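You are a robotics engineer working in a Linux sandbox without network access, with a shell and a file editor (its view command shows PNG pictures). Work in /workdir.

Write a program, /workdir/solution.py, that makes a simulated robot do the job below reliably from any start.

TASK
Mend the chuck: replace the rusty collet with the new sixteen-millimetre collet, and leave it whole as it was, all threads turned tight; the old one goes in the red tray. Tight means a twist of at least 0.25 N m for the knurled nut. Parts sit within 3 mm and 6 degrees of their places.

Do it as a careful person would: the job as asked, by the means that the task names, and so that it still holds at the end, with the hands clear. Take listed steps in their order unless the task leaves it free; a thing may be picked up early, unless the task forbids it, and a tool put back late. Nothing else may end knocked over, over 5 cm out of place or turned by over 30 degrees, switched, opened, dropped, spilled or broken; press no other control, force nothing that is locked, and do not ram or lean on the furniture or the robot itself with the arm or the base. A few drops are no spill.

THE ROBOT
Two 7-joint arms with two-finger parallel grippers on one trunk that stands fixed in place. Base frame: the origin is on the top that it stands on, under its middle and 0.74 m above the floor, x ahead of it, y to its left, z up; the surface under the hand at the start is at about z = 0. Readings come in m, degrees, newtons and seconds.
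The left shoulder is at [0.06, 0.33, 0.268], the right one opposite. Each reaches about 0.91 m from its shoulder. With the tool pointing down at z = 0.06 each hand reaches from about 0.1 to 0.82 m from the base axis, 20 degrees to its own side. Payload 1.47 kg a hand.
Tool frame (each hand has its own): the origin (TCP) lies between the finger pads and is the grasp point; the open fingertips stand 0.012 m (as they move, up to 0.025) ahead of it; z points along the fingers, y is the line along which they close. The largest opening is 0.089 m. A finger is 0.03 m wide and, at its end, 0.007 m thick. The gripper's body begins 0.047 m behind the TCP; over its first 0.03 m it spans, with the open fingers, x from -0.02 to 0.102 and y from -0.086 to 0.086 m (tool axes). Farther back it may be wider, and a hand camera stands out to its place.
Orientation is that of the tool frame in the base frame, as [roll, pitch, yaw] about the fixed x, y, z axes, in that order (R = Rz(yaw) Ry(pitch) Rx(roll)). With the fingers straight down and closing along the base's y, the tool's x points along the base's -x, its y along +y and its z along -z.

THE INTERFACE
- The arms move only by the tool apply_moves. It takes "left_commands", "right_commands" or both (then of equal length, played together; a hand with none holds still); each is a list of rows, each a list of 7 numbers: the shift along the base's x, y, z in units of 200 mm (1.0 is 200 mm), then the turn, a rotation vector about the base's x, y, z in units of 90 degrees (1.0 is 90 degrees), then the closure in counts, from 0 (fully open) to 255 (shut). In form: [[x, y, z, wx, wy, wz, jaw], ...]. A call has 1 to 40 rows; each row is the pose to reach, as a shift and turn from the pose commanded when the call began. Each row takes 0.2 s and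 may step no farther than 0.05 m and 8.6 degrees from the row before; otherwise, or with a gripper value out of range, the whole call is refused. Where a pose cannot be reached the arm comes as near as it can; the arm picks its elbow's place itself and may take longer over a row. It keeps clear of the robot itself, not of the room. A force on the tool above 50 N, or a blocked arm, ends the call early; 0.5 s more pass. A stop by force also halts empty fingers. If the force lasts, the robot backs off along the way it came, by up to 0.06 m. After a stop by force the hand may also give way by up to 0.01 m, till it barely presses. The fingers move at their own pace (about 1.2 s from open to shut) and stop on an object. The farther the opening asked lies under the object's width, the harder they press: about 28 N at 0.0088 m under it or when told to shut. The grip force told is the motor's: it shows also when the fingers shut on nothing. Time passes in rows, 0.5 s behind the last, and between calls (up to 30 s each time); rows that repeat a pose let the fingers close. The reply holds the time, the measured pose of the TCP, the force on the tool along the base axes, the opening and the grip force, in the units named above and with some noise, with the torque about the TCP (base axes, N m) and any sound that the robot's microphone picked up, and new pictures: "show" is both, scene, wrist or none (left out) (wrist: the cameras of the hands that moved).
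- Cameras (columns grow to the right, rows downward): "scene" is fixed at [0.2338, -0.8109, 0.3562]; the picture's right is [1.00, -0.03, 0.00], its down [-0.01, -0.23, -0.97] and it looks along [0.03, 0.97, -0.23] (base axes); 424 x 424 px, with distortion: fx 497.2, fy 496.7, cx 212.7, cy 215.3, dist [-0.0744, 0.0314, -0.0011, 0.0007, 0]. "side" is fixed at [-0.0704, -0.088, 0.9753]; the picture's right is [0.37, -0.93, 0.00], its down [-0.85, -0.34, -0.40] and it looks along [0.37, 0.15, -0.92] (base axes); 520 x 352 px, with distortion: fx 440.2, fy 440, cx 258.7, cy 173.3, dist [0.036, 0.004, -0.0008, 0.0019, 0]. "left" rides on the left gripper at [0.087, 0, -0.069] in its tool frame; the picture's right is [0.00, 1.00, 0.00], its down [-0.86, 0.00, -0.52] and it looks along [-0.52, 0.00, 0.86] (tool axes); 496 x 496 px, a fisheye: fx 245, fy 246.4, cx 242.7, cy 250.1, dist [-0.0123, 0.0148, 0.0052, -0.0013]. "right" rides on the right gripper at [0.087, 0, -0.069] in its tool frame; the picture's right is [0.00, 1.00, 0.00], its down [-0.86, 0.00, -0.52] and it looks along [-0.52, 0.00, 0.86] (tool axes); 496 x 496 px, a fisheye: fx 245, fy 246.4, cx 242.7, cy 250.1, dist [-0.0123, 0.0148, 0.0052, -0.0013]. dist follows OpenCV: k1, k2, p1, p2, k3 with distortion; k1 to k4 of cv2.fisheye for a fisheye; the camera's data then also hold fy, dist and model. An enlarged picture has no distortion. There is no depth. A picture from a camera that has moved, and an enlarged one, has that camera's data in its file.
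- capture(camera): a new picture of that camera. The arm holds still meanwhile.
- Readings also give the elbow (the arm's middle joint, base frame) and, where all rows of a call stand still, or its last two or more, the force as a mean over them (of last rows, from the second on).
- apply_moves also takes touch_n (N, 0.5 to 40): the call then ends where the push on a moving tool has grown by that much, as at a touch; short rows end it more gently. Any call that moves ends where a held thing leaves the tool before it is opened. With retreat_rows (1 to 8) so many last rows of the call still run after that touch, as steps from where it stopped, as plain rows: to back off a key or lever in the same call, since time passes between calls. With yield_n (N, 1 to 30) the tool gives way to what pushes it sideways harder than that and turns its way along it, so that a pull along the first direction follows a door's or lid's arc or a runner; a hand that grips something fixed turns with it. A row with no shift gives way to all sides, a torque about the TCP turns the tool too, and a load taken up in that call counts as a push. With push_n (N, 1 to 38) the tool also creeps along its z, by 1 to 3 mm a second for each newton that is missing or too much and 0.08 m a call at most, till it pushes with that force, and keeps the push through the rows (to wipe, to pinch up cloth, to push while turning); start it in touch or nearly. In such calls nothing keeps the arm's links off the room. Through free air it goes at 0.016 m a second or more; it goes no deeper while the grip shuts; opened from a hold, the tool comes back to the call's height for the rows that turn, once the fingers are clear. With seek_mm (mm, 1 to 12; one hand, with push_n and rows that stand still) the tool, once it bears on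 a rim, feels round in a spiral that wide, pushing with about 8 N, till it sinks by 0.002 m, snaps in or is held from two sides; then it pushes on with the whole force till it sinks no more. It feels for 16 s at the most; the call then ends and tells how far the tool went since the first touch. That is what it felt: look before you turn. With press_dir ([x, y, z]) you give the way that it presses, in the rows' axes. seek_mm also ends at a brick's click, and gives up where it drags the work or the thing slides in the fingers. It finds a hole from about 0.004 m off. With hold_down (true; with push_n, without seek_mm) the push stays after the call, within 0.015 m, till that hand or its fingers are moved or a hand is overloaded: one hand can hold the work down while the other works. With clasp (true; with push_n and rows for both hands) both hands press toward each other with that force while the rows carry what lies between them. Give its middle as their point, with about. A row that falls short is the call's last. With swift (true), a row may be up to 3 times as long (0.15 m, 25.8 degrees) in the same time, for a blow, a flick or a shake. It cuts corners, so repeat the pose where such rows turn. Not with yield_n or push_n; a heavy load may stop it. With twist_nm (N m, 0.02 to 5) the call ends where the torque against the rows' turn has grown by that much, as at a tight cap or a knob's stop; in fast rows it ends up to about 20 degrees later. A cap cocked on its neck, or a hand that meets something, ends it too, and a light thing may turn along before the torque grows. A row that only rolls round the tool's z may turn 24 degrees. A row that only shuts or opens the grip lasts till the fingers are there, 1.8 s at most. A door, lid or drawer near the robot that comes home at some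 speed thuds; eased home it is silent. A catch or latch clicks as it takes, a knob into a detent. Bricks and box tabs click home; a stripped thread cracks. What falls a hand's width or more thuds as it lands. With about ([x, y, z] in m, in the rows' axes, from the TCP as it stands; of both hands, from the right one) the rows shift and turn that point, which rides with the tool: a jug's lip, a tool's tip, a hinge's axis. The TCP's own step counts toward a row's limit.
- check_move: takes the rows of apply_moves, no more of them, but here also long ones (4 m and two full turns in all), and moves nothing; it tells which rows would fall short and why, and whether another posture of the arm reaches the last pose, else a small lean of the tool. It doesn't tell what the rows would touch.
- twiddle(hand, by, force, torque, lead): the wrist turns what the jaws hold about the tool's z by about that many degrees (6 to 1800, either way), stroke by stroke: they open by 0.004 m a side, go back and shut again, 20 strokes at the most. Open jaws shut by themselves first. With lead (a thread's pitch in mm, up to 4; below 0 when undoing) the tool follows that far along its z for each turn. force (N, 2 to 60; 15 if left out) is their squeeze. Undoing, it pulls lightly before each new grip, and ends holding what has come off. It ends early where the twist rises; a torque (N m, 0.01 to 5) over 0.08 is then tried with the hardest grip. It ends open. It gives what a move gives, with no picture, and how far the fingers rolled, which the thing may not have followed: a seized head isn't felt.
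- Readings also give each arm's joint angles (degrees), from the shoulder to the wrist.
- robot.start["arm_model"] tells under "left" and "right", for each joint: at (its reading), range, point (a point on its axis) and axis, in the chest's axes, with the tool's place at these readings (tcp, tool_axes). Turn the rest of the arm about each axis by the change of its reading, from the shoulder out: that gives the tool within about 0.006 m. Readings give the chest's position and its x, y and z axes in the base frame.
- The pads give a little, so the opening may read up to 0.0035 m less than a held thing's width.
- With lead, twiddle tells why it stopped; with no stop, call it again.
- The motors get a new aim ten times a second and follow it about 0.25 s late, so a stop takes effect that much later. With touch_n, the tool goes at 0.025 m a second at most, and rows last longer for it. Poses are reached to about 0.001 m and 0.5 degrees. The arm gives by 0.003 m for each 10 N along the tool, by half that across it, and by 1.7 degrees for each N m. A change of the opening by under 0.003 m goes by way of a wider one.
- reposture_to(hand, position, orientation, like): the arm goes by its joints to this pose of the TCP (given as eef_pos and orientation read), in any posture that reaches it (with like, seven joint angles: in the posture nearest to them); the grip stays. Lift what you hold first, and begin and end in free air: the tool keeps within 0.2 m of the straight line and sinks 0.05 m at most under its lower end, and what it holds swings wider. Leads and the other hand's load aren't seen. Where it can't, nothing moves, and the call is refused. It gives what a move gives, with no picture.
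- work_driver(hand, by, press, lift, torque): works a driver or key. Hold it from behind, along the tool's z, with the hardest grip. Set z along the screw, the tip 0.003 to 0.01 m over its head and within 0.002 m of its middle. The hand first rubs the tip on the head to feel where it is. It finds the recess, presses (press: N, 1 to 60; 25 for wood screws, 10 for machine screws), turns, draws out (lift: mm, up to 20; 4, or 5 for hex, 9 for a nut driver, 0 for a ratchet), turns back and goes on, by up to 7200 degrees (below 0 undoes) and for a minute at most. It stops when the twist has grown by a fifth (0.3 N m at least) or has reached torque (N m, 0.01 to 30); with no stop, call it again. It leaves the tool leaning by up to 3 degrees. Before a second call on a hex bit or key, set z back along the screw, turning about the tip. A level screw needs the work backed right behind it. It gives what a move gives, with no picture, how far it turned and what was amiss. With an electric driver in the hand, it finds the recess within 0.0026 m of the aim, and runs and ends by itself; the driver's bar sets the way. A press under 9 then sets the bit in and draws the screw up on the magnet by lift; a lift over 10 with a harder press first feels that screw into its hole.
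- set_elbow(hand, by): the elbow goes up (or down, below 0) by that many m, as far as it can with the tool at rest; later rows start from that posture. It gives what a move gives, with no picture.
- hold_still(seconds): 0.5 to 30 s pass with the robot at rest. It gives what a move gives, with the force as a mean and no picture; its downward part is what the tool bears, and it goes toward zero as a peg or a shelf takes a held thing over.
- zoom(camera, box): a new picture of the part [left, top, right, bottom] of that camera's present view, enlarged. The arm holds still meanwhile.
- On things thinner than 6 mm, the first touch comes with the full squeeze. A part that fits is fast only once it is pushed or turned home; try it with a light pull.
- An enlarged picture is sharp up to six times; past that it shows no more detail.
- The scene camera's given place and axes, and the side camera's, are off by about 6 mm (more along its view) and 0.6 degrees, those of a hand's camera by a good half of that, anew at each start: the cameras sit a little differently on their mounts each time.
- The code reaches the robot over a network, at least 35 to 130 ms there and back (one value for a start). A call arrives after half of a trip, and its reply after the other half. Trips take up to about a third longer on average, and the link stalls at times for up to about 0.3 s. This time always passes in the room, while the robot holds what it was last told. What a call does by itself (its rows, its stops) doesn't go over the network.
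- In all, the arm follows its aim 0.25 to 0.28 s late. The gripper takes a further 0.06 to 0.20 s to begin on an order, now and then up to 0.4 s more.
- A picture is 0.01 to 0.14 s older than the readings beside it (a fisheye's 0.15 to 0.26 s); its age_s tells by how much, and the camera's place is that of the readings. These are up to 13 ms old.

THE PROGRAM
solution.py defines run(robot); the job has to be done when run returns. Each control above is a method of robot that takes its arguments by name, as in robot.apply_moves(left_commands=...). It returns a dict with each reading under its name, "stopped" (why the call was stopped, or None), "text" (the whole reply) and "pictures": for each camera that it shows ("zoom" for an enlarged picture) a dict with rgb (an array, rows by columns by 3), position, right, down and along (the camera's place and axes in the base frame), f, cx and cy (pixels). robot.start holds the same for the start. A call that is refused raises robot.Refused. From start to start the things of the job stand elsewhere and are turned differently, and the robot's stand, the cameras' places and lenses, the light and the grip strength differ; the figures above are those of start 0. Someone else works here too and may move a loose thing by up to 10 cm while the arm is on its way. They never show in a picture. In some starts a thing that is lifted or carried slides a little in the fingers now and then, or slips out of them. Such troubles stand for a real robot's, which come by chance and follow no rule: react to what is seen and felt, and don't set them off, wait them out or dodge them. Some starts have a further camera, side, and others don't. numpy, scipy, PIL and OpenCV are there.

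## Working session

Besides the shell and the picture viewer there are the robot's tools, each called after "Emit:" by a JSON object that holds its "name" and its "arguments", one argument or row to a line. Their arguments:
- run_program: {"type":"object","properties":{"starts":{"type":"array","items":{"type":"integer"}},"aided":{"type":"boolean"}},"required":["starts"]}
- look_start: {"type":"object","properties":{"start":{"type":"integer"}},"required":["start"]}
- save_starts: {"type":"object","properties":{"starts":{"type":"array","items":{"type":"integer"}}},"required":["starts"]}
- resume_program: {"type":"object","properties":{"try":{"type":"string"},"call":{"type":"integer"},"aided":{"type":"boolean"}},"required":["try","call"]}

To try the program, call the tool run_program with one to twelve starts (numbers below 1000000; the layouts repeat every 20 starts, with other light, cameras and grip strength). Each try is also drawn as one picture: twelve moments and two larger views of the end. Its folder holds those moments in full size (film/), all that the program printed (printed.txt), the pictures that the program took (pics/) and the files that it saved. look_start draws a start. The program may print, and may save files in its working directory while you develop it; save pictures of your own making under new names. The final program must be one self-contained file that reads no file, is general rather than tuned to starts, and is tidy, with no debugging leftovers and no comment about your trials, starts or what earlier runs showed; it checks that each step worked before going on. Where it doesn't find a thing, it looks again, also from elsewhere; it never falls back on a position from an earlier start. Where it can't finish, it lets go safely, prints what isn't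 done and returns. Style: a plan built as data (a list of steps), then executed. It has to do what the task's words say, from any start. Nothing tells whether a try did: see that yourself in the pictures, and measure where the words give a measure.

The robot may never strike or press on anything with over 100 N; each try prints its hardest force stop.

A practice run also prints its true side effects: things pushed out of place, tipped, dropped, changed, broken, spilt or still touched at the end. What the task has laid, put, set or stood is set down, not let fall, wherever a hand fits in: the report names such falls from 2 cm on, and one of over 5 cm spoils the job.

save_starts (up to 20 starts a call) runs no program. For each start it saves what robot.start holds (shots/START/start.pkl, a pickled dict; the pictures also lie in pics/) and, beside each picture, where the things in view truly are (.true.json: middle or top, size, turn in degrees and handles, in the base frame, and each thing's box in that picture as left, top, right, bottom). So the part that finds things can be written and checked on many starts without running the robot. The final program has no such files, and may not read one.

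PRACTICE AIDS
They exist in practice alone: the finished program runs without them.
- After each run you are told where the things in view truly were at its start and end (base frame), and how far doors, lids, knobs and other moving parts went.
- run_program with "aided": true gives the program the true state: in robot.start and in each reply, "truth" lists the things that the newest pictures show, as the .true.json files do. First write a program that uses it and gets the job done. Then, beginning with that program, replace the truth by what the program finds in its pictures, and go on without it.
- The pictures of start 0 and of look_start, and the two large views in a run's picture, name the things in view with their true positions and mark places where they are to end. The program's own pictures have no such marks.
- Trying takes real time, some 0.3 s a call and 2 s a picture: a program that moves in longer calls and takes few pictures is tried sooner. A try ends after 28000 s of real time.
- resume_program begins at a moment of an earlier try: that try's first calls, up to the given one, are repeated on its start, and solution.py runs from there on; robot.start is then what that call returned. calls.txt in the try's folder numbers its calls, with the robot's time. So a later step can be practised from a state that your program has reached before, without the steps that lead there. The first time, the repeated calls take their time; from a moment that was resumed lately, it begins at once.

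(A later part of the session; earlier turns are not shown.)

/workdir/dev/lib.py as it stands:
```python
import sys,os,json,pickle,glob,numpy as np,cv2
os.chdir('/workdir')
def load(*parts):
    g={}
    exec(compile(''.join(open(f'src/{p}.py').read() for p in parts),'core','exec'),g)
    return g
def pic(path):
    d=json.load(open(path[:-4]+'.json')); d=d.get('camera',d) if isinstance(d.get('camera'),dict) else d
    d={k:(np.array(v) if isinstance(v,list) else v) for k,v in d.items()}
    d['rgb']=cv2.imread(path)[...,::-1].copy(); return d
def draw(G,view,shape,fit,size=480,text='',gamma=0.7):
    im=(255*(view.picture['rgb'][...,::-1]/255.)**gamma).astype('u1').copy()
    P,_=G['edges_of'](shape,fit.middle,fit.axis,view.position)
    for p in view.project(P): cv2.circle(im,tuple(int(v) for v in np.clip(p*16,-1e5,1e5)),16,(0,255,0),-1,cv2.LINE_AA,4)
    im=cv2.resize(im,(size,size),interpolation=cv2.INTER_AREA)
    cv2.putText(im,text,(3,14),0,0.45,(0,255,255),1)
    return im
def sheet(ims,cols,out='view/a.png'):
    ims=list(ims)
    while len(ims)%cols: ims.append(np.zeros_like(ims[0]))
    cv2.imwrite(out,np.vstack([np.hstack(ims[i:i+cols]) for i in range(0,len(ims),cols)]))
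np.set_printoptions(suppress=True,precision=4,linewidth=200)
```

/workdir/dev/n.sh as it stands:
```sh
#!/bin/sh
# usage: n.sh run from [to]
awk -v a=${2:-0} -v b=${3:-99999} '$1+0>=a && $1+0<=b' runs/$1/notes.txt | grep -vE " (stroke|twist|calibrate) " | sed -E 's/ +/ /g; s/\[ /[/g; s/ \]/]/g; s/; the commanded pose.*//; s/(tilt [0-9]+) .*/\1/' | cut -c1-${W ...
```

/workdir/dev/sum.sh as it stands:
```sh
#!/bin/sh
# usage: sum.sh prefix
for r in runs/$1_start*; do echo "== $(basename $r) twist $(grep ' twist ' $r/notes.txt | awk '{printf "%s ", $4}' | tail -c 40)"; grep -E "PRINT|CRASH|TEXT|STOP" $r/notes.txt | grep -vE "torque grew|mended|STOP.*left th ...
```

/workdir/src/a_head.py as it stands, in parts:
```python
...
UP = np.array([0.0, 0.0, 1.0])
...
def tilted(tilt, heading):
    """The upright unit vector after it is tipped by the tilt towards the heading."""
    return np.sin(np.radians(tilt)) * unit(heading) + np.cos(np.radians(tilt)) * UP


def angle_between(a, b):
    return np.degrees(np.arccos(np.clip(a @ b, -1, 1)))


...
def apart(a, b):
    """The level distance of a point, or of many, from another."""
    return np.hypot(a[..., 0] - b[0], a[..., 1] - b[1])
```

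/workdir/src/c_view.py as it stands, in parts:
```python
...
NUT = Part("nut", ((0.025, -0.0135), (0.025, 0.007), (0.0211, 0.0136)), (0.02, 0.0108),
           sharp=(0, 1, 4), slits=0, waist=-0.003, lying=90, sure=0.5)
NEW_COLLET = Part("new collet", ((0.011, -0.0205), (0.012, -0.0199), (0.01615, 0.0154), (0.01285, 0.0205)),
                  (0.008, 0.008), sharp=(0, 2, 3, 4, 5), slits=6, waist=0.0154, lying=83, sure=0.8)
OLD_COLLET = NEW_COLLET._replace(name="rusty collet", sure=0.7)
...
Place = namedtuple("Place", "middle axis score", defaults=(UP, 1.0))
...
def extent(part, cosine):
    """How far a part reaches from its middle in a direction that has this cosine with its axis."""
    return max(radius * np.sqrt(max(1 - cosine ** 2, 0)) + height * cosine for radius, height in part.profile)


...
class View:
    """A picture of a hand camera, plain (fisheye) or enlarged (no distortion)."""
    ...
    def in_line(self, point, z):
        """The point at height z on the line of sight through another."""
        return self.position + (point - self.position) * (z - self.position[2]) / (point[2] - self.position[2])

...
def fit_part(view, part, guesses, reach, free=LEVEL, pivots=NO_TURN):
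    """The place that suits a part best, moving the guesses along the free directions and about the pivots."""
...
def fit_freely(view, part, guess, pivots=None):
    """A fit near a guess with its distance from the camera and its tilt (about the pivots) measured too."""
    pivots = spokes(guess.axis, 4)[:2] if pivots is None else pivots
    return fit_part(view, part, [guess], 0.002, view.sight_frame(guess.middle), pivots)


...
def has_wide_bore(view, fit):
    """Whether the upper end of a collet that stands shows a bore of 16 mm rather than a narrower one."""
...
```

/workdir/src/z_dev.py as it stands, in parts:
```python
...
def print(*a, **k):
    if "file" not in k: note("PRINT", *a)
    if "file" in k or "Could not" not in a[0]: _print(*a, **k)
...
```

Emit:
{"name": "run_program", "arguments": {
  "starts": [4,56,57,58,59,60,61,62,63,64],
  "aided": true
}}

```text
start 4: the program ran to its end; ended at 1018 s after 637 calls; force stops 0; side effects: none; picture: runs/042_start4/film.png
truly, at the start (base frame, m): sixteen-millimetre collet middle [0.197, -0.4, 0.021], turned 55.0 degrees; knurled nut middle [0.305, -0.11, 0.083], turned -90.0 degrees; rusty collet middle [0.305, -0.11, 0.072], turned -90.0 degrees; red tray top [0.198, 0.15, 0.004], turned -104.0 degrees; collet leaflet middle [0.566, -0.047, 0.133], turned -91.0 degrees; four-millimetre collet middle [0.417, -0.218, 0.029], turned -90.0 degrees; ten-millimetre collet middle [0.417, -0.272, 0.029], turned -73.0 degrees; scrap tray middle [0.198, 0.15, 0.016], turned -104.0 degrees; collet block middle [0.413, -0.272, 0.01], turned -90.0 degrees
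truly, at the end (base frame, m): sixteen-millimetre collet middle [0.468, 0.078, 0.023], turned -118.0 degrees; knurled nut middle [0.357, 0.032, 0.014], turned 80.0 degrees; rusty collet middle [0.199, 0.154, 0.025], turned -60.0 degrees; red tray top [0.198, 0.15, 0.004], turned -104.0 degrees; ten-millimetre collet middle [0.417, -0.272, 0.029], turned -73.0 degrees; four-millimetre collet middle [0.417, -0.218, 0.029], turned -90.0 degrees; collet block middle [0.413, -0.272, 0.01], turned -90.0 degrees; collet leaflet middle [0.569, -0.047, 0.133], turned -92.0 degrees
Not done: seat the new collet in the chuck; put the nut on its thread; turn the nut tight; take the hands clear.

start 56: the program ran to its end; ended at 664 s after 340 calls; force stops 0; side effects: none; picture: runs/042_start56/film.png
truly, at the start (base frame, m): sixteen-millimetre collet middle [0.242, -0.286, 0.021], turned -70.0 degrees; knurled nut middle [0.205, -0.01, 0.083], turned -90.0 degrees; rusty collet middle [0.205, -0.01, 0.072], turned -90.0 degrees; red tray top [0.256, 0.332, 0.004], turned -101.0 degrees; collet leaflet middle [0.449, 0.229, 0.133], turned -91.0 degrees; four-millimetre collet middle [0.177, -0.158, 0.029], turned -90.0 degrees; scrap tray middle [0.256, 0.332, 0.016], turned -101.0 degrees; ten-millimetre collet middle [0.178, -0.212, 0.029], turned -73.0 degrees; collet block middle [0.174, -0.212, 0.01], turned -90.0 degrees
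truly, at the end (base frame, m): sixteen-millimetre collet middle [0.205, -0.01, 0.072], turned -26.0 degrees; knurled nut middle [0.205, -0.01, 0.082], turned 3.0 degrees; rusty collet middle [0.259, 0.344, 0.018], turned 71.0 degrees; red tray top [0.256, 0.338, 0.004], turned -102.0 degrees; collet leaflet middle [0.45, 0.229, 0.133], turned -91.0 degrees; four-millimetre collet middle [0.177, -0.158, 0.029], turned -90.0 degrees; ten-millimetre collet middle [0.178, -0.212, 0.029], turned -73.0 degrees; scrap tray middle [0.256, 0.338, 0.016], turned -102.0 degrees; collet block middle [0.174, -0.212, 0.01], turned -90.0 degrees
The chuck is mended.

start 57: the program ran to its end; ended at 428 s after 239 calls; force stops 0; side effects: none; picture: runs/042_start57/film.png
truly, at the start (base frame, m): sixteen-millimetre collet middle [0.204, -0.44, 0.021], turned -83.0 degrees; knurled nut middle [0.205, -0.11, 0.083], turned -90.0 degrees; rusty collet middle [0.205, -0.11, 0.072], turned -90.0 degrees; red tray top [0.277, 0.225, 0.004], turned -106.0 degrees; collet leaflet middle [0.502, -0.05, 0.133], turned -86.0 degrees; scrap tray middle [0.277, 0.225, 0.016], turned -106.0 degrees
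truly, at the end (base frame, m): sixteen-millimetre collet middle [0.205, -0.11, 0.072], turned 11.0 degrees; knurled nut middle [0.205, -0.11, 0.082], turned -9.0 degrees; rusty collet middle [0.277, 0.231, 0.025], turned -78.0 degrees; red tray top [0.277, 0.225, 0.004], turned -106.0 degrees; collet leaflet middle [0.502, -0.05, 0.133], turned -86.0 degrees; scrap tray middle [0.277, 0.225, 0.016], turned -106.0 degrees; four-millimetre collet middle [0.188, -0.235, 0.029], turned -88.0 degrees; ten-millimetre collet middle [0.19, -0.289, 0.029], turned -71.0 degrees
The chuck is mended.

start 58: the program ran to its end; ended at 454 s after 227 calls; force stops 0; side effects: none; picture: runs/042_start58/film.png
truly, at the start (base frame, m): sixteen-millimetre collet middle [0.278, -0.264, 0.021], turned -75.0 degrees; knurled nut middle [0.305, -0.11, 0.083], turned -90.0 degrees; rusty collet middle [0.305, -0.11, 0.072], turned -90.0 degrees; red tray top [0.321, 0.164, 0.004], turned -89.0 degrees; ten-millimetre collet middle [0.195, -0.32, 0.029], turned -59.0 degrees; four-millimetre collet middle [0.182, -0.268, 0.029], turned -76.0 degrees; collet leaflet middle [0.608, 0.036, 0.133], turned -103.0 degrees; collet block middle [0.191, -0.321, 0.01], turned -76.0 degrees; scrap tray middle [0.321, 0.164, 0.016], turned -89.0 degrees
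truly, at the end (base frame, m): sixteen-millimetre collet middle [0.305, -0.109, 0.072], turned -30.0 degrees; knurled nut middle [0.305, -0.11, 0.082], turned 109.0 degrees; rusty collet middle [0.318, 0.167, 0.025], turned -72.0 degrees; red tray top [0.321, 0.164, 0.004], turned -89.0 degrees; scrap tray middle [0.321, 0.164, 0.016], turned -89.0 degrees; four-millimetre collet middle [0.182, -0.268, 0.029], turned -76.0 degrees; ten-millimetre collet middle [0.195, -0.32, 0.029], turned -59.0 degrees
The chuck is mended.

start 59: the program ran to its end; ended at 438 s after 239 calls; force stops 0; side effects: none; picture: runs/042_start59/film.png
truly, at the start (base frame, m): sixteen-millimetre collet middle [0.048, -0.211, 0.021], turned -17.0 degrees; knurled nut middle [0.205, -0.01, 0.083], turned -90.0 degrees; rusty collet middle [0.205, -0.01, 0.072], turned -90.0 degrees; red tray top [0.323, 0.347, 0.004], turned -100.0 degrees; collet leaflet middle [0.499, 0.024, 0.133], turned -76.0 degrees; ten-millimetre collet middle [0.286, -0.232, 0.029], turned -59.0 degrees; four-millimetre collet middle [0.273, -0.179, 0.029], turned -76.0 degrees; collet block middle [0.282, -0.233, 0.01], turned -76.0 degrees; scrap tray middle [0.323, 0.347, 0.016], turned -100.0 degrees
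truly, at the end (base frame, m): sixteen-millimetre collet middle [0.205, -0.01, 0.072], turned 81.0 degrees; knurled nut middle [0.205, -0.01, 0.082], turned 117.0 degrees; rusty collet middle [0.317, 0.349, 0.025], turned -18.0 degrees; red tray top [0.323, 0.347, 0.004], turned -100.0 degrees; four-millimetre collet middle [0.273, -0.179, 0.029], turned -76.0 degrees; collet leaflet middle [0.499, 0.024, 0.133], turned -76.0 degrees; ten-millimetre collet middle [0.286, -0.232, 0.029], turned -59.0 degrees; scrap tray middle [0.323, 0.347, 0.016], turned -100.0 degrees; collet block middle [0.282, -0.233, 0.01], turned -76.0 degrees
The chuck is mended.

start 60: the program ran to its end; ended at 482 s after 263 calls; force stops 1, the hardest at 50 N; side effects: none; picture: runs/042_start60/film.png
truly, at the start (base frame, m): sixteen-millimetre collet middle [0.418, -0.244, 0.021], turned -34.0 degrees; knurled nut middle [0.305, -0.11, 0.083], turned -90.0 degrees; rusty collet middle [0.305, -0.11, 0.072], turned -90.0 degrees; red tray top [0.184, 0.197, 0.004], turned -114.0 degrees; collet leaflet middle [0.536, 0.068, 0.133], turned -106.0 degrees; ten-millimetre collet middle [0.267, -0.312, 0.029], turned -98.0 degrees; four-millimetre collet middle [0.29, -0.263, 0.029], turned -115.0 degrees; collet block middle [0.263, -0.31, 0.01], turned -115.0 degrees; scrap tray middle [0.184, 0.197, 0.016], turned -114.0 degrees
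truly, at the end (base frame, m): sixteen-millimetre collet middle [0.304, -0.11, 0.072], turned -4.0 degrees; knurled nut middle [0.305, -0.11, 0.082], turned -143.0 degrees; rusty collet middle [0.183, 0.207, 0.019], turned 71.0 degrees; red tray top [0.184, 0.197, 0.004], turned -114.0 degrees; four-millimetre collet middle [0.29, -0.263, 0.029], turned -115.0 degrees; ten-millimetre collet middle [0.267, -0.312, 0.029], turned -98.0 degrees; collet leaflet middle [0.536, 0.068, 0.133], turned -106.0 degrees; collet block middle [0.263, -0.31, 0.01], turned -115.0 degrees
The chuck is mended.

start 61: the program ran to its end; ended at 484 s after 265 calls; force stops 0; side effects: none; picture: runs/042_start61/film.png
truly, at the start (base frame, m): sixteen-millimetre collet middle [0.202, -0.197, 0.021], turned 70.0 degrees; knurled nut middle [0.305, -0.16, 0.083], turned -90.0 degrees; rusty collet middle [0.305, -0.16, 0.072], turned -90.0 degrees; red tray top [0.357, 0.235, 0.004], turned -121.0 degrees; collet leaflet middle [0.527, -0.179, 0.133], turned -97.0 degrees; four-millimetre collet middle [0.223, -0.298, 0.029], turned -106.0 degrees; ten-millimetre collet middle [0.208, -0.35, 0.029], turned -89.0 degrees; scrap tray middle [0.357, 0.235, 0.016], turned -121.0 degrees; collet block middle [0.204, -0.348, 0.01], turned -106.0 degrees
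truly, at the end (base frame, m): sixteen-millimetre collet middle [0.306, -0.16, 0.072], turned 111.0 degrees; knurled nut middle [0.305, -0.16, 0.082], turned 81.0 degrees; rusty collet middle [0.354, 0.223, 0.019], turned -35.0 degrees; red tray top [0.357, 0.235, 0.004], turned -121.0 degrees; collet leaflet middle [0.528, -0.179, 0.133], turned -97.0 degrees; scrap tray middle [0.357, 0.235, 0.016], turned -121.0 degrees; four-millimetre collet middle [0.223, -0.298, 0.029], turned -106.0 degrees; ten-millimetre collet middle [0.208, -0.35, 0.029], turned -89.0 degrees
The chuck is mended.

start 62: the program ran to its end; ended at 480 s after 252 calls; force stops 1, the hardest at 50 N; side effects: none; picture: runs/042_start62/film.png
truly, at the start (base frame, m): sixteen-millimetre collet middle [0.372, -0.211, 0.021], turned -146.0 degrees; knurled nut middle [0.305, -0.11, 0.083], turned -90.0 degrees; rusty collet middle [0.305, -0.11, 0.072], turned -90.0 degrees; red tray top [0.305, 0.182, 0.004], turned -105.0 degrees; four-millimetre collet middle [0.271, -0.266, 0.029], turned -103.0 degrees; ten-millimetre collet middle [0.259, -0.319, 0.029], turned -86.0 degrees; scrap tray middle [0.305, 0.182, 0.016], turned -105.0 degrees; collet block middle [0.255, -0.318, 0.01], turned -103.0 degrees; collet leaflet middle [0.604, -0.133, 0.133], turned -104.0 degrees
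truly, at the end (base frame, m): sixteen-millimetre collet middle [0.305, -0.11, 0.072], turned 41.0 degrees; knurled nut middle [0.305, -0.11, 0.082], turned 25.0 degrees; rusty collet middle [0.319, 0.133, 0.025], turned -78.0 degrees; red tray top [0.305, 0.182, 0.004], turned -105.0 degrees; four-millimetre collet middle [0.271, -0.266, 0.029], turned -103.0 degrees; collet leaflet middle [0.604, -0.133, 0.133], turned -104.0 degrees; ten-millimetre collet middle [0.259, -0.319, 0.029], turned -86.0 degrees; scrap tray middle [0.305, 0.182, 0.016], turned -105.0 degrees; collet block middle [0.255, -0.318, 0.01], turned -103.0 degrees
The chuck is mended.

start 63: the program ran to its end; ended at 951 s after 529 calls; force stops 0; side effects: none; picture: runs/042_start63/film.png
truly, at the start (base frame, m): sixteen-millimetre collet middle [0.37, -0.264, 0.021], turned 97.0 degrees; knurled nut middle [0.305, -0.11, 0.083], turned -90.0 degrees; rusty collet middle [0.305, -0.11, 0.072], turned -90.0 degrees; red tray top [0.291, 0.152, 0.004], turned -113.0 degrees; collet leaflet middle [0.583, 0.03, 0.133], turned -79.0 degrees; scrap tray middle [0.291, 0.152, 0.016], turned -113.0 degrees; ten-millimetre collet middle [0.206, -0.293, 0.029], turned -55.0 degrees; four-millimetre collet middle [0.189, -0.242, 0.029], turned -72.0 degrees; collet block middle [0.202, -0.294, 0.01], turned -72.0 degrees
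truly, at the end (base frame, m): sixteen-millimetre collet middle [0.305, -0.11, 0.072], turned 42.0 degrees; knurled nut middle [0.497, -0.09, 0.024], turned -164.0 degrees; rusty collet middle [0.288, 0.157, 0.025], turned -69.0 degrees; red tray top [0.291, 0.152, 0.004], turned -113.0 degrees; collet leaflet middle [0.585, 0.031, 0.133], turned -78.0 degrees; scrap tray middle [0.291, 0.152, 0.016], turned -113.0 degrees
Not done: put the nut on its thread; turn the nut tight; take the hands clear.

start 64: the program ran to its end; ended at 411 s after 219 calls; force stops 0; side effects: none; picture: runs/042_start64/film.png
truly, at the start (base frame, m): sixteen-millimetre collet middle [0.197, -0.4, 0.021], turned 55.0 degrees; knurled nut middle [0.305, -0.11, 0.083], turned -90.0 degrees; rusty collet middle [0.305, -0.11, 0.072], turned -90.0 degrees; red tray top [0.198, 0.15, 0.004], turned -104.0 degrees; collet leaflet middle [0.566, -0.047, 0.133], turned -91.0 degrees; four-millimetre collet middle [0.417, -0.218, 0.029], turned -90.0 degrees; ten-millimetre collet middle [0.417, -0.272, 0.029], turned -73.0 degrees; collet block middle [0.413, -0.272, 0.01], turned -90.0 degrees; scrap tray middle [0.198, 0.15, 0.016], turned -104.0 degrees
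truly, at the end (base frame, m): sixteen-millimetre collet middle [0.305, -0.11, 0.072], turned 123.0 degrees; knurled nut middle [0.305, -0.11, 0.082], turned 110.0 degrees; rusty collet middle [0.198, 0.156, 0.025], turned -60.0 degrees; red tray top [0.198, 0.15, 0.004], turned -104.0 degrees; four-millimetre collet middle [0.417, -0.218, 0.029], turned -90.0 degrees; ten-millimetre collet middle [0.417, -0.272, 0.029], turned -73.0 degrees; collet block middle [0.413, -0.272, 0.01], turned -90.0 degrees; collet leaflet middle [0.567, -0.047, 0.133], turned -91.0 degrees
The chuck is mended.
```

```bash
cd /workdir; sh dev/sum.sh 042 | grep -v "left the tool"
```

```text
== 042_start4 twist 
662.8 l seat the new collet in the chuck: the new collet is no longer where it was.
792.7 l seat the new collet in the chuck: the new collet is no longer where it was.
901.0 l seat the new collet in the chuck: no hand gets at the new collet.
1012.1 l seat the new collet in the chuck: the new collet is nowhere to be seen.
1012.1 l Not done: seat the new collet in the chuck; put the nut on its thread; turn the nut tight; take the hands clear.
== 042_start56 twist 0.18 0.27 0.34 0.32 0.42 0.39 
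157.5 r put the rusty collet in the red tray: the rusty collet cannot be set down as it is held.
236.6 r put the rusty collet in the red tray: the fingers met something on the way in.
370.9 l seat the new collet in the chuck: the fingers closed to 0.027 m, not on the new collet.
== 042_start57 twist 0.33 0.25 0.23 0.19 0.01 0.02 0.36 0.58 
== 042_start58 twist 0.2 0.21 0.3 0.43 0.57 0.7 
195.5 r seat the new collet in the chuck: the new collet is no longer where it was.
== 042_start59 twist 0.31 0.19 0.11 0.03 0.22 0.46 0.54 0.61 
196.8 r seat the new collet in the chuck: the fingers closed to 0.000 m, not on the new collet.
== 042_start60 twist 0.07 0.33 0.3 0.45 0.42 
156.9 r STOP stopped in row 6 (right hand): the force on the tool passed its limit at 50 N (the readings are from after the stop)
== 042_start61 twist 0.36 0.38 0.58 
== 042_start62 twist 0.3 0.47 0.52 0.69 
165.2 r STOP stopped in row 5 (right hand): the force on the tool passed its limit at 50 N (the readings are from after the stop)
== 042_start63 twist 
377.0 r put the nut on its thread: the nut is no longer where it was.
422.7 r put the nut on its thread: the nut is no longer where it was.
463.4 r put the nut on its thread: the nut is no longer where it was.
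471.9 r put the nut on its thread: no hand gets at the nut.
483.6 r put the nut on its thread: no hand gets at the nut.
493.4 r put the nut on its thread: no hand gets at the nut.
587.5 r put the nut on its thread: the nut is no longer where it was.
690.3 r put the nut on its thread: the nut is no longer where it was.
786.4 r put the nut on its thread: the nut is no longer where it was.
865.4 r put the nut on its thread: the nut is no longer where it was.
944.3 r put the nut on its thread: the nut is no longer where it was.
950.6 r Not done: put the nut on its thread; turn the nut tight; take the hands clear.
== 042_start64 twist 0.06 0.29 0.37 0.46 0.48 
```

```bash
cd /workdir; sh dev/n.sh 042_start60 145 162 | cut -c1-130; sh dev/n.sh 042_start62 160 170| cut -c1-130; echo; sh dev/n.sh 042_start63 280 500 | grep -vE " (step) " | awk '!/ see / || /s (0\.[4-9]|1\.)/ || /err \[-?[0-9]?[0-9]\.[0-9]* -?[0-9]?[0-9]\./' | cut -c1-125 | head -50
```

```text
145.1 r gap 0.0519 26.4 [1.8 0.7 4.5]
155.2 r gap 0.0506 26.3 [0.8 -0.6 4.3]
156.9 r STOP stopped in row 6 (right hand): the force on the tool passed its limit at 50 N (the readings are from after the stop)
163.6 r gap 0.0495 27.3 [1.3 1.4 -0.7]
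165.2 r STOP stopped in row 5 (right hand): the force on the tool passed its limit at 50 N (the readings are from after the stop)

291.0 r in hand new collet [0.305 -0.1138 0.1084] ax [-0. -0.01 1.] s 1.32 err [0. -1.8 -1.6] tilt 1
296.9 r lower [0.0008 -0.0006 -0.0018] -62.4013 [0.4 0.2 -0.7]
305.8 r see new collet [0.3031 -0.1111 0.0708] ax [0.05 0.02 1.] s 1.24 err [-1.9 -1.1 -1.2] tilt 0
311.5 r points [[0.28, 0.17], [0.37, -0.25], [0.27, -0.11], [0.44, -0.17], [0.28, -0.06], [0.23, -0.11]]
311.5 r see nut [0.4379 -0.1808 0.0135] ax [0. 0. 1.] s 0.77 err [-2.1 -0.8 -0.5] tilt 0
311.5 r move right [0.4379 -0.1808 0.0258] h37 l0 [0.3047 -0.1106 0.087] ax [0. 0. 1.] s 1.00 True
318.8 r see nut [0.4389 -0.1816 0.0135] ax [0. 0. 1.] s 0.54 err [-1.1 -1.6 -0.5] tilt 0
328.5 r gap 0.0492 27.8 [0.2 0.3 0.1]
337.5 r INJECTED drop nut [0.4211 -0.1685 0.12] h38 l-0
337.5 r PRINT Could not put the nut on its thread: the right arm was stopped: the held thing left the tool.
343.0 r points [[0.29, 0.16], [0.03, 0.41], [0.37, -0.25], [0.27, -0.11], [0.47, -0.05], [0.23, -0.11]]
343.0 r see nut [0.2935 -0.6522 0.025] ax [-0.96 0.28 0.] s 0.57 err [-203.5 -562.2 1.] tilt 145
343.0 r move right [0.2816 -0.6488 0.0384] h164 l28 [0.3047 -0.1106 0.087] ax [0. 0. 1.] s 1.00 True
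361.9 r see nut [0.2817 -0.6498 0.045] ax [-0.44 -0.9 0.] s 0.49 err [-215.3 -559.8 21.] tilt 145
361.9 r see nut [0.33 -0.6733 0.025] ax [0.44 0.9 0.] s 0.51 err [-167. -583.3 1.] tilt 145
361.9 r move right [0.3372 -0.6585 0.0318] h244 l-63 [0.3047 -0.1106 0.087] ax [0. 0. 1.] s 1.00 True
377.0 r PRINT Could not put the nut on its thread: the nut is no longer where it was.
387.9 r points [[0.28, 0.16], [0.37, -0.25], [0.27, -0.11], [0.47, -0.05], [0.03, 0.42], [0.23, -0.11]]
387.9 r see nut [0.2925 -0.6525 0.025] ax [-0.96 0.28 0.] s 0.57 err [-204.5 -562.5 1.] tilt 145
387.9 r move right [0.2805 -0.6491 0.0384] h164 l28 [0.3047 -0.1106 0.087] ax [0. 0. 1.] s 1.00 True
407.5 r see nut [0.2916 -0.6551 0.025] ax [0.44 0.9 0.] s 0.53 err [-205.4 -565.1 1.] tilt 145
407.5 r move right [0.2989 -0.6403 0.0318] h244 l-63 [0.3047 -0.1106 0.087] ax [0. 0. 1.] s 1.00 True
422.7 r PRINT Could not put the nut on its thread: the nut is no longer where it was.
434.8 r points [[0.28, 0.16], [0.07, 0.41], [0.37, -0.25], [0.27, -0.11], [0.47, -0.06], [0.28, -0.07]]
434.8 r see nut [0.2936 -0.6528 0.025] ax [-0.96 0.28 0.] s 0.57 err [-203.4 -562.8 1.] tilt 145
434.8 r move right [0.2816 -0.6493 0.0384] h164 l28 [0.3047 -0.1106 0.087] ax [0. 0. 1.] s 1.00 True
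449.8 r see nut [0.2919 -0.6555 0.025] ax [0.44 0.9 0.] s 0.55 err [-205.1 -565.5 1.] tilt 145
449.8 r move right [0.2919 -0.6555 0.0403] h334 l0 [0.38 0.02 0.025] ax [-0.71 0.71 0.] s 1.00 False
463.4 r see nut [0.2824 -0.6607 0.025] ax [0.26 0.97 0.] s 0.40 err [-214.6 -570.7 1.] tilt 145
463.4 r PRINT Could not put the nut on its thread: the nut is no longer where it was.
471.9 r points [[0.28, 0.16], [0.37, -0.25], [0.09, 0.41], [0.27, -0.11], [0.47, -0.05], [0.49, -0.14]]
471.9 r see nut [0.2919 -0.6532 0.025] ax [-0.96 0.28 0.] s 0.56 err [-205.1 -563.2 1.] tilt 145
471.9 r see nut [0.075 0.4154 0.025] ax [0.83 0.56 0.] s 0.44 err [-422. 505.4 1.] tilt 145
471.9 r see nut [0.4664 -0.0622 0.025] ax [0.69 -0.72 0.] s 0.31 err [-30.6 27.8 1.] tilt 145
471.9 r see nut [0.4954 -0.129 0.025] ax [-0.21 0.98 0.] s 0.31 err [-1.6 -39. 1.] tilt 145
471.9 r see nut [0.7185 -0.6513 0.025] ax [-0.86 -0.52 0.] s 0.64 err [221.5 -561.3 1.] tilt 145
471.9 r PRINT Could not put the nut on its thread: no hand gets at the nut.
483.6 r points [[0.28, 0.17], [0.37, -0.25], [0.27, -0.11], [0.48, -0.05], [0.49, -0.14], [0.46, -0.12]]
483.6 r see nut [0.7185 -0.6513 0.025] ax [-0.86 -0.52 0.] s 0.63 err [221.5 -561.3 1.] tilt 145
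483.6 r PRINT Could not put the nut on its thread: no hand gets at the nut.
493.4 r points [[0.28, 0.16], [0.37, -0.25], [0.27, -0.11], [0.48, -0.05], [0.5, -0.14], [0.02, -0.01]]
493.4 r see nut [0.7192 -0.6521 0.025] ax [-0.86 -0.52 0.] s 0.63 err [222.2 -562.1 1.] tilt 145
493.4 r PRINT Could not put the nut on its thread: no hand gets at the nut.
```

```bash
cd /workdir; python3 - <<'E'
import cv2,numpy as np
ims=[cv2.imread(f'runs/042_start{s}/film.png')[600:1000] for s in (4,63)]
cv2.imwrite('view/a.png',np.vstack(ims))
E
grep -E "INJ|left the tool" runs/042_start4/notes.txt | grep -v PRINT | cut -c1-120
```

```text
133.5 r INJECTED drop nut [0.3544 0.0287 0.1177] h74 l-0
208.5 r STOP stopped in row 9 (right hand): the held thing left the tool; the commanded pose is now the measured one
247.6 r STOP stopped in row 21 (right hand): the held thing left the tool; the commanded pose is now the measured one
326.3 r INJECTED drop new collet [ 0.2477 -0.3613  0.1155] h-32 l28
395.8 r STOP stopped in row 1 (right hand): the held thing left the tool; the commanded pose is now the measured one
547.0 l STOP stopped in row 21 (left hand): the held thing left the tool; the commanded pose is now the measured one
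```

View /workdir/view/a.png

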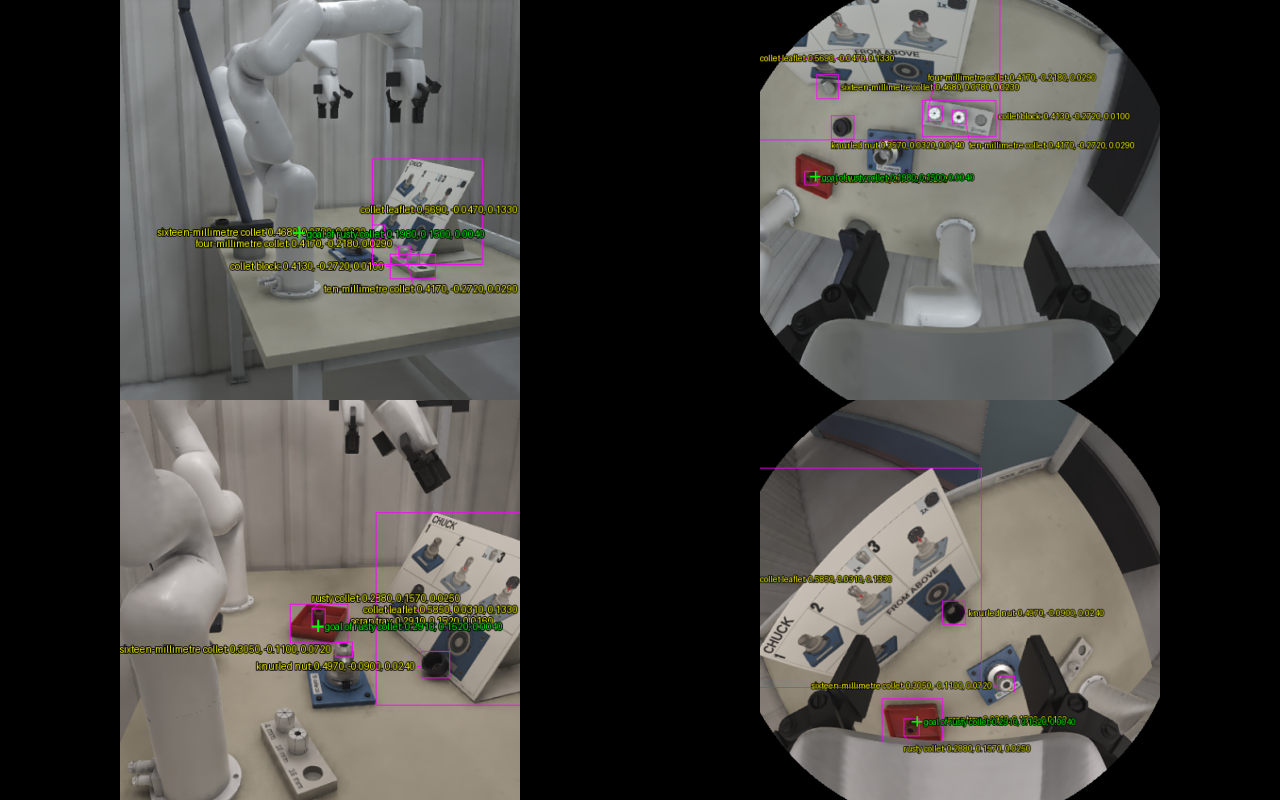

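```bash
cd /workdir; grep -E "^1(4[0-9]|5[0-9]|6[0-9])\." runs/042_start60/notes.txt | cut -c1-140; grep -E "^15[5-9]\." runs/042_start60/joints.txt;  echo; grep -E "^1(5[0-9]|6[0-9]|7[0-5])\." runs/042_start62/notes.txt | cut -c1-140; echo; sh dev/n.sh 042_start4 546 800 | grep -vE " (step) " | awk '!/ see |wrong/ || /s (0\.[7-9]|1\.)/ || /err \[-?[0-9]?[0-9]\.[0-9]* -?[0-9]?[0-9]\./' | grep -v "\[0.419" | cut -c1-125 | head -30
```

```text
145.1 r gap 0.0519 26.4 [1.8 0.7 4.5]
148.1 r stroke [-0.2  0.4 -1. ] -0.04 None
155.2 r gap 0.0506 26.3 [ 0.8 -0.6  4.3]
156.9 r STOP stopped in row 6 (right hand): the force on the tool passed its limit at 50 N (the readings are from after the stop); the comma
156.9 r stroke [ 0.  -0.3  1.5] 0.05 stopped in row 6 (right hand): the force on the tool passed its limit at 50 N (the readings are from af
163.2 r gap 0.049 27.9 [-0.4 -0.2  1.6]
166.8 r stroke [-1.9 -1.8 -0.5] -0.2 None
155.2 r apply [ 0.307 -0.109  0.098] [180.   0. -93.] [ -7 -21  51 154  25  42 116] [-0.01 -0.28  0.55]
156.9 r apply [ 0.305 -0.11   0.096] [-180.   -0.   -7.] [  8 -17  36 156  15  39  38] [ 0.01 -0.31  0.56]
158.0 r apply [ 0.305 -0.11   0.096] [-180.   -0.   -7.] [  8 -17  36 156  15  39  38] [ 0.01 -0.31  0.56]
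159.4 r apply [ 0.305 -0.11   0.096] [180.  -0. -93.] [ -6 -20  50 155  23  41 118] [-0.01 -0.28  0.56]

150.0 r gap 0.0498 27.7 [-0.6  0.3  0. ]
153.9 r stroke [1.3 2.8 0.3] -0.33 None
163.6 r gap 0.0495 27.3 [ 1.3  1.4 -0.7]
165.2 r STOP stopped in row 5 (right hand): the force on the tool passed its limit at 50 N (the readings are from after the stop); the comma
165.2 r stroke [ 0.   0.3 -0.4] -0.09 stopped in row 5 (right hand): the force on the tool passed its limit at 50 N (the readings are from a
171.4 r gap 0.0493 27.0 [ 1.3 -0.3 -0.7]
175.0 r stroke [-0.8 -2.7  0.2] 0.01 None

547.0 l STOP stopped in row 21 (left hand): the held thing left the tool
547.0 l PRINT Could not seat the new collet in the chuck: the left arm was stopped: stopped in row 21 (left hand): the held t
555.3 l points [[0.2, 0.15], [0.21, -0.38], [0.47, 0.09], [0.28, -0.22], [0.32, 0.05], [0.41, 0.02]]
555.3 l see new collet [0.4702 0.0859 0.0143] ax [0.94 -0.31 0.12] s 0.44 err [2.2 7.9 -8.7] tilt 134
555.3 l see new collet [0.3989 0.0255 0.0205] ax [0. 0. -1.] s 0.31 err [-69.1 -52.5 -2.5] tilt 134
568.0 r points [[0.2, 0.16], [0.2, -0.39], [0.47, 0.07], [0.29, -0.16], [0.29, -0.07], [0.32, 0.04]]
568.0 r see new collet [0.2019 0.1544 0.0245] ax [0. 0. 1.] s 0.98 err [-266.1 76.4 1.5] tilt 134
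568.0 r see new collet [0.4666 0.069 0.0143] ax [0.84 0.53 0.12] s 0.43 err [-1.4 -9. -8.7] tilt 134
584.9 l points None
595.4 r points None
605.1 l points None
615.0 r points None
615.0 r see new collet [0.2011 0.1559 0.0205] ax [0. 0. 1.] s 1.00 err [-266.9 77.9 -2.5] tilt 134
626.5 l points None
626.5 l see new collet [0.3696 0.0309 0.0143] ax [-0.53 -0.84 0.12] s 0.37 err [-98.4 -47.1 -8.7] tilt 134
637.1 r points None
637.1 r see new collet [0.4735 0.0623 0.0143] ax [-0.97 0.22 0.12] s 0.55 err [5.5 -15.7 -8.7] tilt 134
637.1 r move left [0.2429 -0.0998 0.0393] h-186 l35 [0.14 -0.12 0.0143] ax [-0.7 -0.7 0.12] s 1.00 False
662.8 l PRINT Could not seat the new collet in the chuck: the new collet is no longer where it was.
684.9 r points [[0.2, 0.16], [0.2, -0.39], [0.47, 0.07], [0.29, -0.09], [0.04, 0.43], [0.32, 0.04]]
684.9 r see new collet [0.4713 0.072 0.0143] ax [0.83 0.54 0.12] s 0.51 err [3.3 -6. -8.7] tilt 134
700.0 l points [[0.19, 0.15], [0.21, -0.38], [0.47, 0.09], [0.02, -0.54], [0.28, -0.22], [0.24, -0.15]]
700.0 l see new collet [0.467 0.0817 0.0143] ax [0.99 -0.09 0.12] s 0.46 err [-1. 3.7 -8.7] tilt 134
711.8 r points None
711.8 r see new collet [0.4187 -0.2165 0.0205] ax [0. 0. 1.] s 0.86 err [-49.3 -294.5 -2.5] tilt 134
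724.1 l points None
736.2 r points None
736.2 r see new collet [0.2571 -0.1048 0.0305] ax [0. 0. -1.] s 0.81 err [-210.9 -182.8 7.5] tilt 134
748.9 l points None
757.5 r points None
```

```bash
cd /workdir; awk '$1>100 && $1<200' runs/042_start60/notes.txt | sed -E 's/ +/ /g' | cut -c1-120; echo; awk '$1>100 && $1<200' runs/042_start62/notes.txt | sed -E 's/ +/ /g' | cut -c1-120; grep -l "passed its limit" runs/*/notes.txt
```

```text
100.2 r gap 0.0501 27.6 [ 0.6 -0.2 -0.2]
103.2 r stroke [-5.7 1.2 -0.1] -0.03 None
112.3 r gap 0.0496 28.1 [ 0. -0.2 0. ]
115.3 r stroke [ 1.1 -2.8 0.8] 0.03 None
123.9 r INJECTED drop nut [ 0.3055 -0.1107 0.1383] h177 l0
123.9 r PRINT Could not unscrew the nut and set it aside: the right arm was stopped: the held thing left the tool.
126.4 r step unscrew the nut and set it aside
132.2 r see nut [ 0.3086 -0.1069 0.0833] ax [0.23 0.2 0.95] s 0.72 err [0.6 0.1 0.3] tilt 19 [ 0.3051 -0.1098 0.083 ] 0.
145.1 r gap 0.0519 26.4 [1.8 0.7 4.5]
148.1 r stroke [-0.2 0.4 -1. ] -0.04 None
155.2 r gap 0.0506 26.3 [ 0.8 -0.6 4.3]
156.9 r STOP stopped in row 6 (right hand): the force on the tool passed its limit at 50 N (the readings are from after 
156.9 r stroke [ 0. -0.3 1.5] 0.05 stopped in row 6 (right hand): the force on the tool passed its limit at 50 N (the re
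163.2 r gap 0.049 27.9 [-0.4 -0.2 1.6]
166.8 r stroke [-1.9 -1.8 -0.5] -0.2 None
174.9 r gap 0.0495 27.8 [0.4 0.1 0.5]
178.5 r stroke [ 0.9 -0.2 -0.6] -0.16 None
186.7 r gap 0.0492 27.5 [ 0. -0.6 -0.1]
189.6 r stroke [ 3.4 -0.4 0.7] 0.01 None
197.5 r in hand nut [0.3233 0.0609 0.0541] ax [0. 0. 1.] s 0.62 err [ 0.3 -0.1 0.1] tilt 0 [0.323 0.0611 0.0532] [0. 0. 

106.3 r gap 0.0499 27.3 [-1.9 -2. 1.2]
109.4 r stroke [ 0.7 0.4 -2.9] 0.07 None
115.8 r gap 0.0503 27.5 [-2.2 0.8 1.2]
118.9 r stroke [0.2 0.2 1.1] -0.01 None
127.4 r INJECTED drop nut [ 0.3056 -0.1096 0.1389] h177 l-0
127.4 r PRINT Could not unscrew the nut and set it aside: the right arm was stopped: the held thing left the tool.
130.1 r step unscrew the nut and set it aside
136.0 r see nut [ 0.3056 -0.1099 0.0868] ax [-0.01 -0.01 1. ] s 0.72 err [ 0.6 0.1 -0.2] tilt 0 [ 0.3056 -0.1098 0.083 ]
150.0 r gap 0.0498 27.7 [-0.6 0.3 0. ]
153.9 r stroke [1.3 2.8 0.3] -0.33 None
163.6 r gap 0.0495 27.3 [ 1.3 1.4 -0.7]
165.2 r STOP stopped in row 5 (right hand): the force on the tool passed its limit at 50 N (the readings are from after 
165.2 r stroke [ 0. 0.3 -0.4] -0.09 stopped in row 5 (right hand): the force on the tool passed its limit at 50 N (the r
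171.4 r gap 0.0493 27.0 [ 1.3 -0.3 -0.7]
175.0 r stroke [-0.8 -2.7 0.2] 0.01 None
182.8 r in hand nut [0.2012 0.0396 0.0547] ax [0. 0. 1.] s 0.67 err [ 0.2 -0.4 0.7] tilt 0 [0.2005 0.0397 0.0523] [0.001
188.3 r lower [-0.0001 -0.0001 0.0009] -0.2 [-0.1 1. -1.3]
193.7 r see rusty collet [ 0.3059 -0.1102 0.0705] ax [0. 0.02 1. ] s 1.15 err [-0.1 -0.2 -1.5] tilt 0 [ 0.3056 -0.1098 0
193.7 r step put the rusty collet in the red tray
196.3 r see rusty collet [ 0.307 -0.1105 0.0709] ax [-0.05 0.03 1. ] s 1.16 err [ 1. -0.5 -1.1] tilt 0 [ 0.3056 -0.1098 
196.3 r move right [ 0.3056 -0.1098 0.1037] h42 l0 [0.3038 0.1871 0.0245] ax [0. 0. 1.] s 1.00 True
runs/042_start60/notes.txt
runs/042_start62/notes.txt
```

```bash
cd /workdir; cat > dev/t50.py <<'E'
import sys,time; sys.path.insert(0,'/workdir/dev')
from lib import *
G=load('a_head','b_arm','c_view','d_find','e_bench'); globals().update({k:v for k,v in G.items() if not k.startswith('__')})
def entries(run):
    f=open(f'runs/{run}/log.pkl','rb')
    while True:
        try: yield pickle.load(f)
        except EOFError: return
def mk(e):
    v=View(e['pic']); v.position=e['position']; return v
N={"nut":("knurled nut",NUT),"new collet":("sixteen-millimetre collet",NEW_COLLET),"rusty collet":("rusty collet",OLD_COLLET)}
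AX=[tilted(t,h) for t in (30,55,125,150) for h in range(0,360,30)]
def propped(v,part,point,reach):
    g=[Place(v.in_line(point,extent(part,-a[2])),a) for a in AX]
    f=fit_part(v,part,g,reach)
    return fit_freely(v,part,f)
if __name__=='__main__':
    ims=[]
    for run,t0,name in (('042_start4',548,'new collet'),('042_start63',338,'nut')):
        for e in entries(run):
            if e['time']<t0 or e['tag']!='see' or e['name']!=name: continue
            tn,part=N[name]; t=e['truth'].get(tn)
            if not t: continue
            c=np.array(t['centre']); point=e['extra'][0]
            if apart(point,c)>0.045: continue
            v=mk(e); s=time.time(); f=propped(v,part,c if name=='nut' else point,0.024)
            print(run,e['time'],'rest %.2f'%e['fit'][2],'propped %.2f'%f.score,np.round((f.middle-c)*1e3),'tilt %.0f'%angle_between(f.axis,UP),t['tilt'],'%.1fs'%(time.time()-s), has_wide_bore(v,f) if part.slits else '')
            ims.append(draw(G,v,part,f,300,f"{e['time']} {f.score:.2f}"))
    sheet(ims[:12],4)
E
python3 dev/t50.py
```

```text
042_start4 555.3 rest 0.44 propped 0.95 [ 4. -1. -0.] tilt 136 134 1.4s True
042_start4 568.0 rest 0.43 propped 0.67 [2. 3. 2.] tilt 131 134 1.1s True
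042_start4 637.1 rest 0.55 propped 0.59 [  6. -33.  -5.] tilt 126 134 1.3s False
042_start4 684.9 rest 0.51 propped 0.74 [ 9. -8. 24.] tilt 158 134 1.4s True
042_start4 700.0 rest 0.46 propped 0.94 [ 3. -2. -2.] tilt 136 134 1.4s True
042_start4 815.1 rest 0.50 propped 0.71 [ 5. -9. 20.] tilt 143 134 1.4s False
042_start4 832.7 rest 0.45 propped 0.94 [  8.  -5. -10.] tilt 148 134 1.4s True
042_start4 924.4 rest 0.50 propped 0.69 [ 5. -7. 15.] tilt 142 134 1.4s False
042_start4 940.8 rest 0.49 propped 0.97 [ 3. -0.  3.] tilt 136 134 1.4s True
042_start63 502.1 rest 0.30 propped 0.62 [ -0.   2. -24.] tilt 19 145 0.6s 
042_start63 639.0 rest 0.47 propped 0.68 [-3. -4. -2.] tilt 146 145 0.6s 
042_start63 651.9 rest 0.47 propped 0.69 [-3. -5. -3.] tilt 147 145 0.6s 
042_start63 749.1 rest 0.46 propped 0.69 [-3. -4. -3.] tilt 146 145 0.6s 
042_start63 846.6 rest 0.46 propped 0.69 [-3. -7. -5.] tilt 146 145 0.4s 
042_start63 919.0 rest 0.47 propped 0.68 [-2. -4. -3.] tilt 147 145 0.4s 
042_start63 931.0 rest 0.46 propped 0.69 [-3. -5. -3.] tilt 147 145 0.5s 
042_start63 944.3 rest 0.31 propped 0.61 [-0.  0. -1.] tilt 146 145 0.6s 
042_start63 944.3 rest 0.39 propped 0.62 [-0.  0.  0.] tilt 146 145 0.6s 
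```

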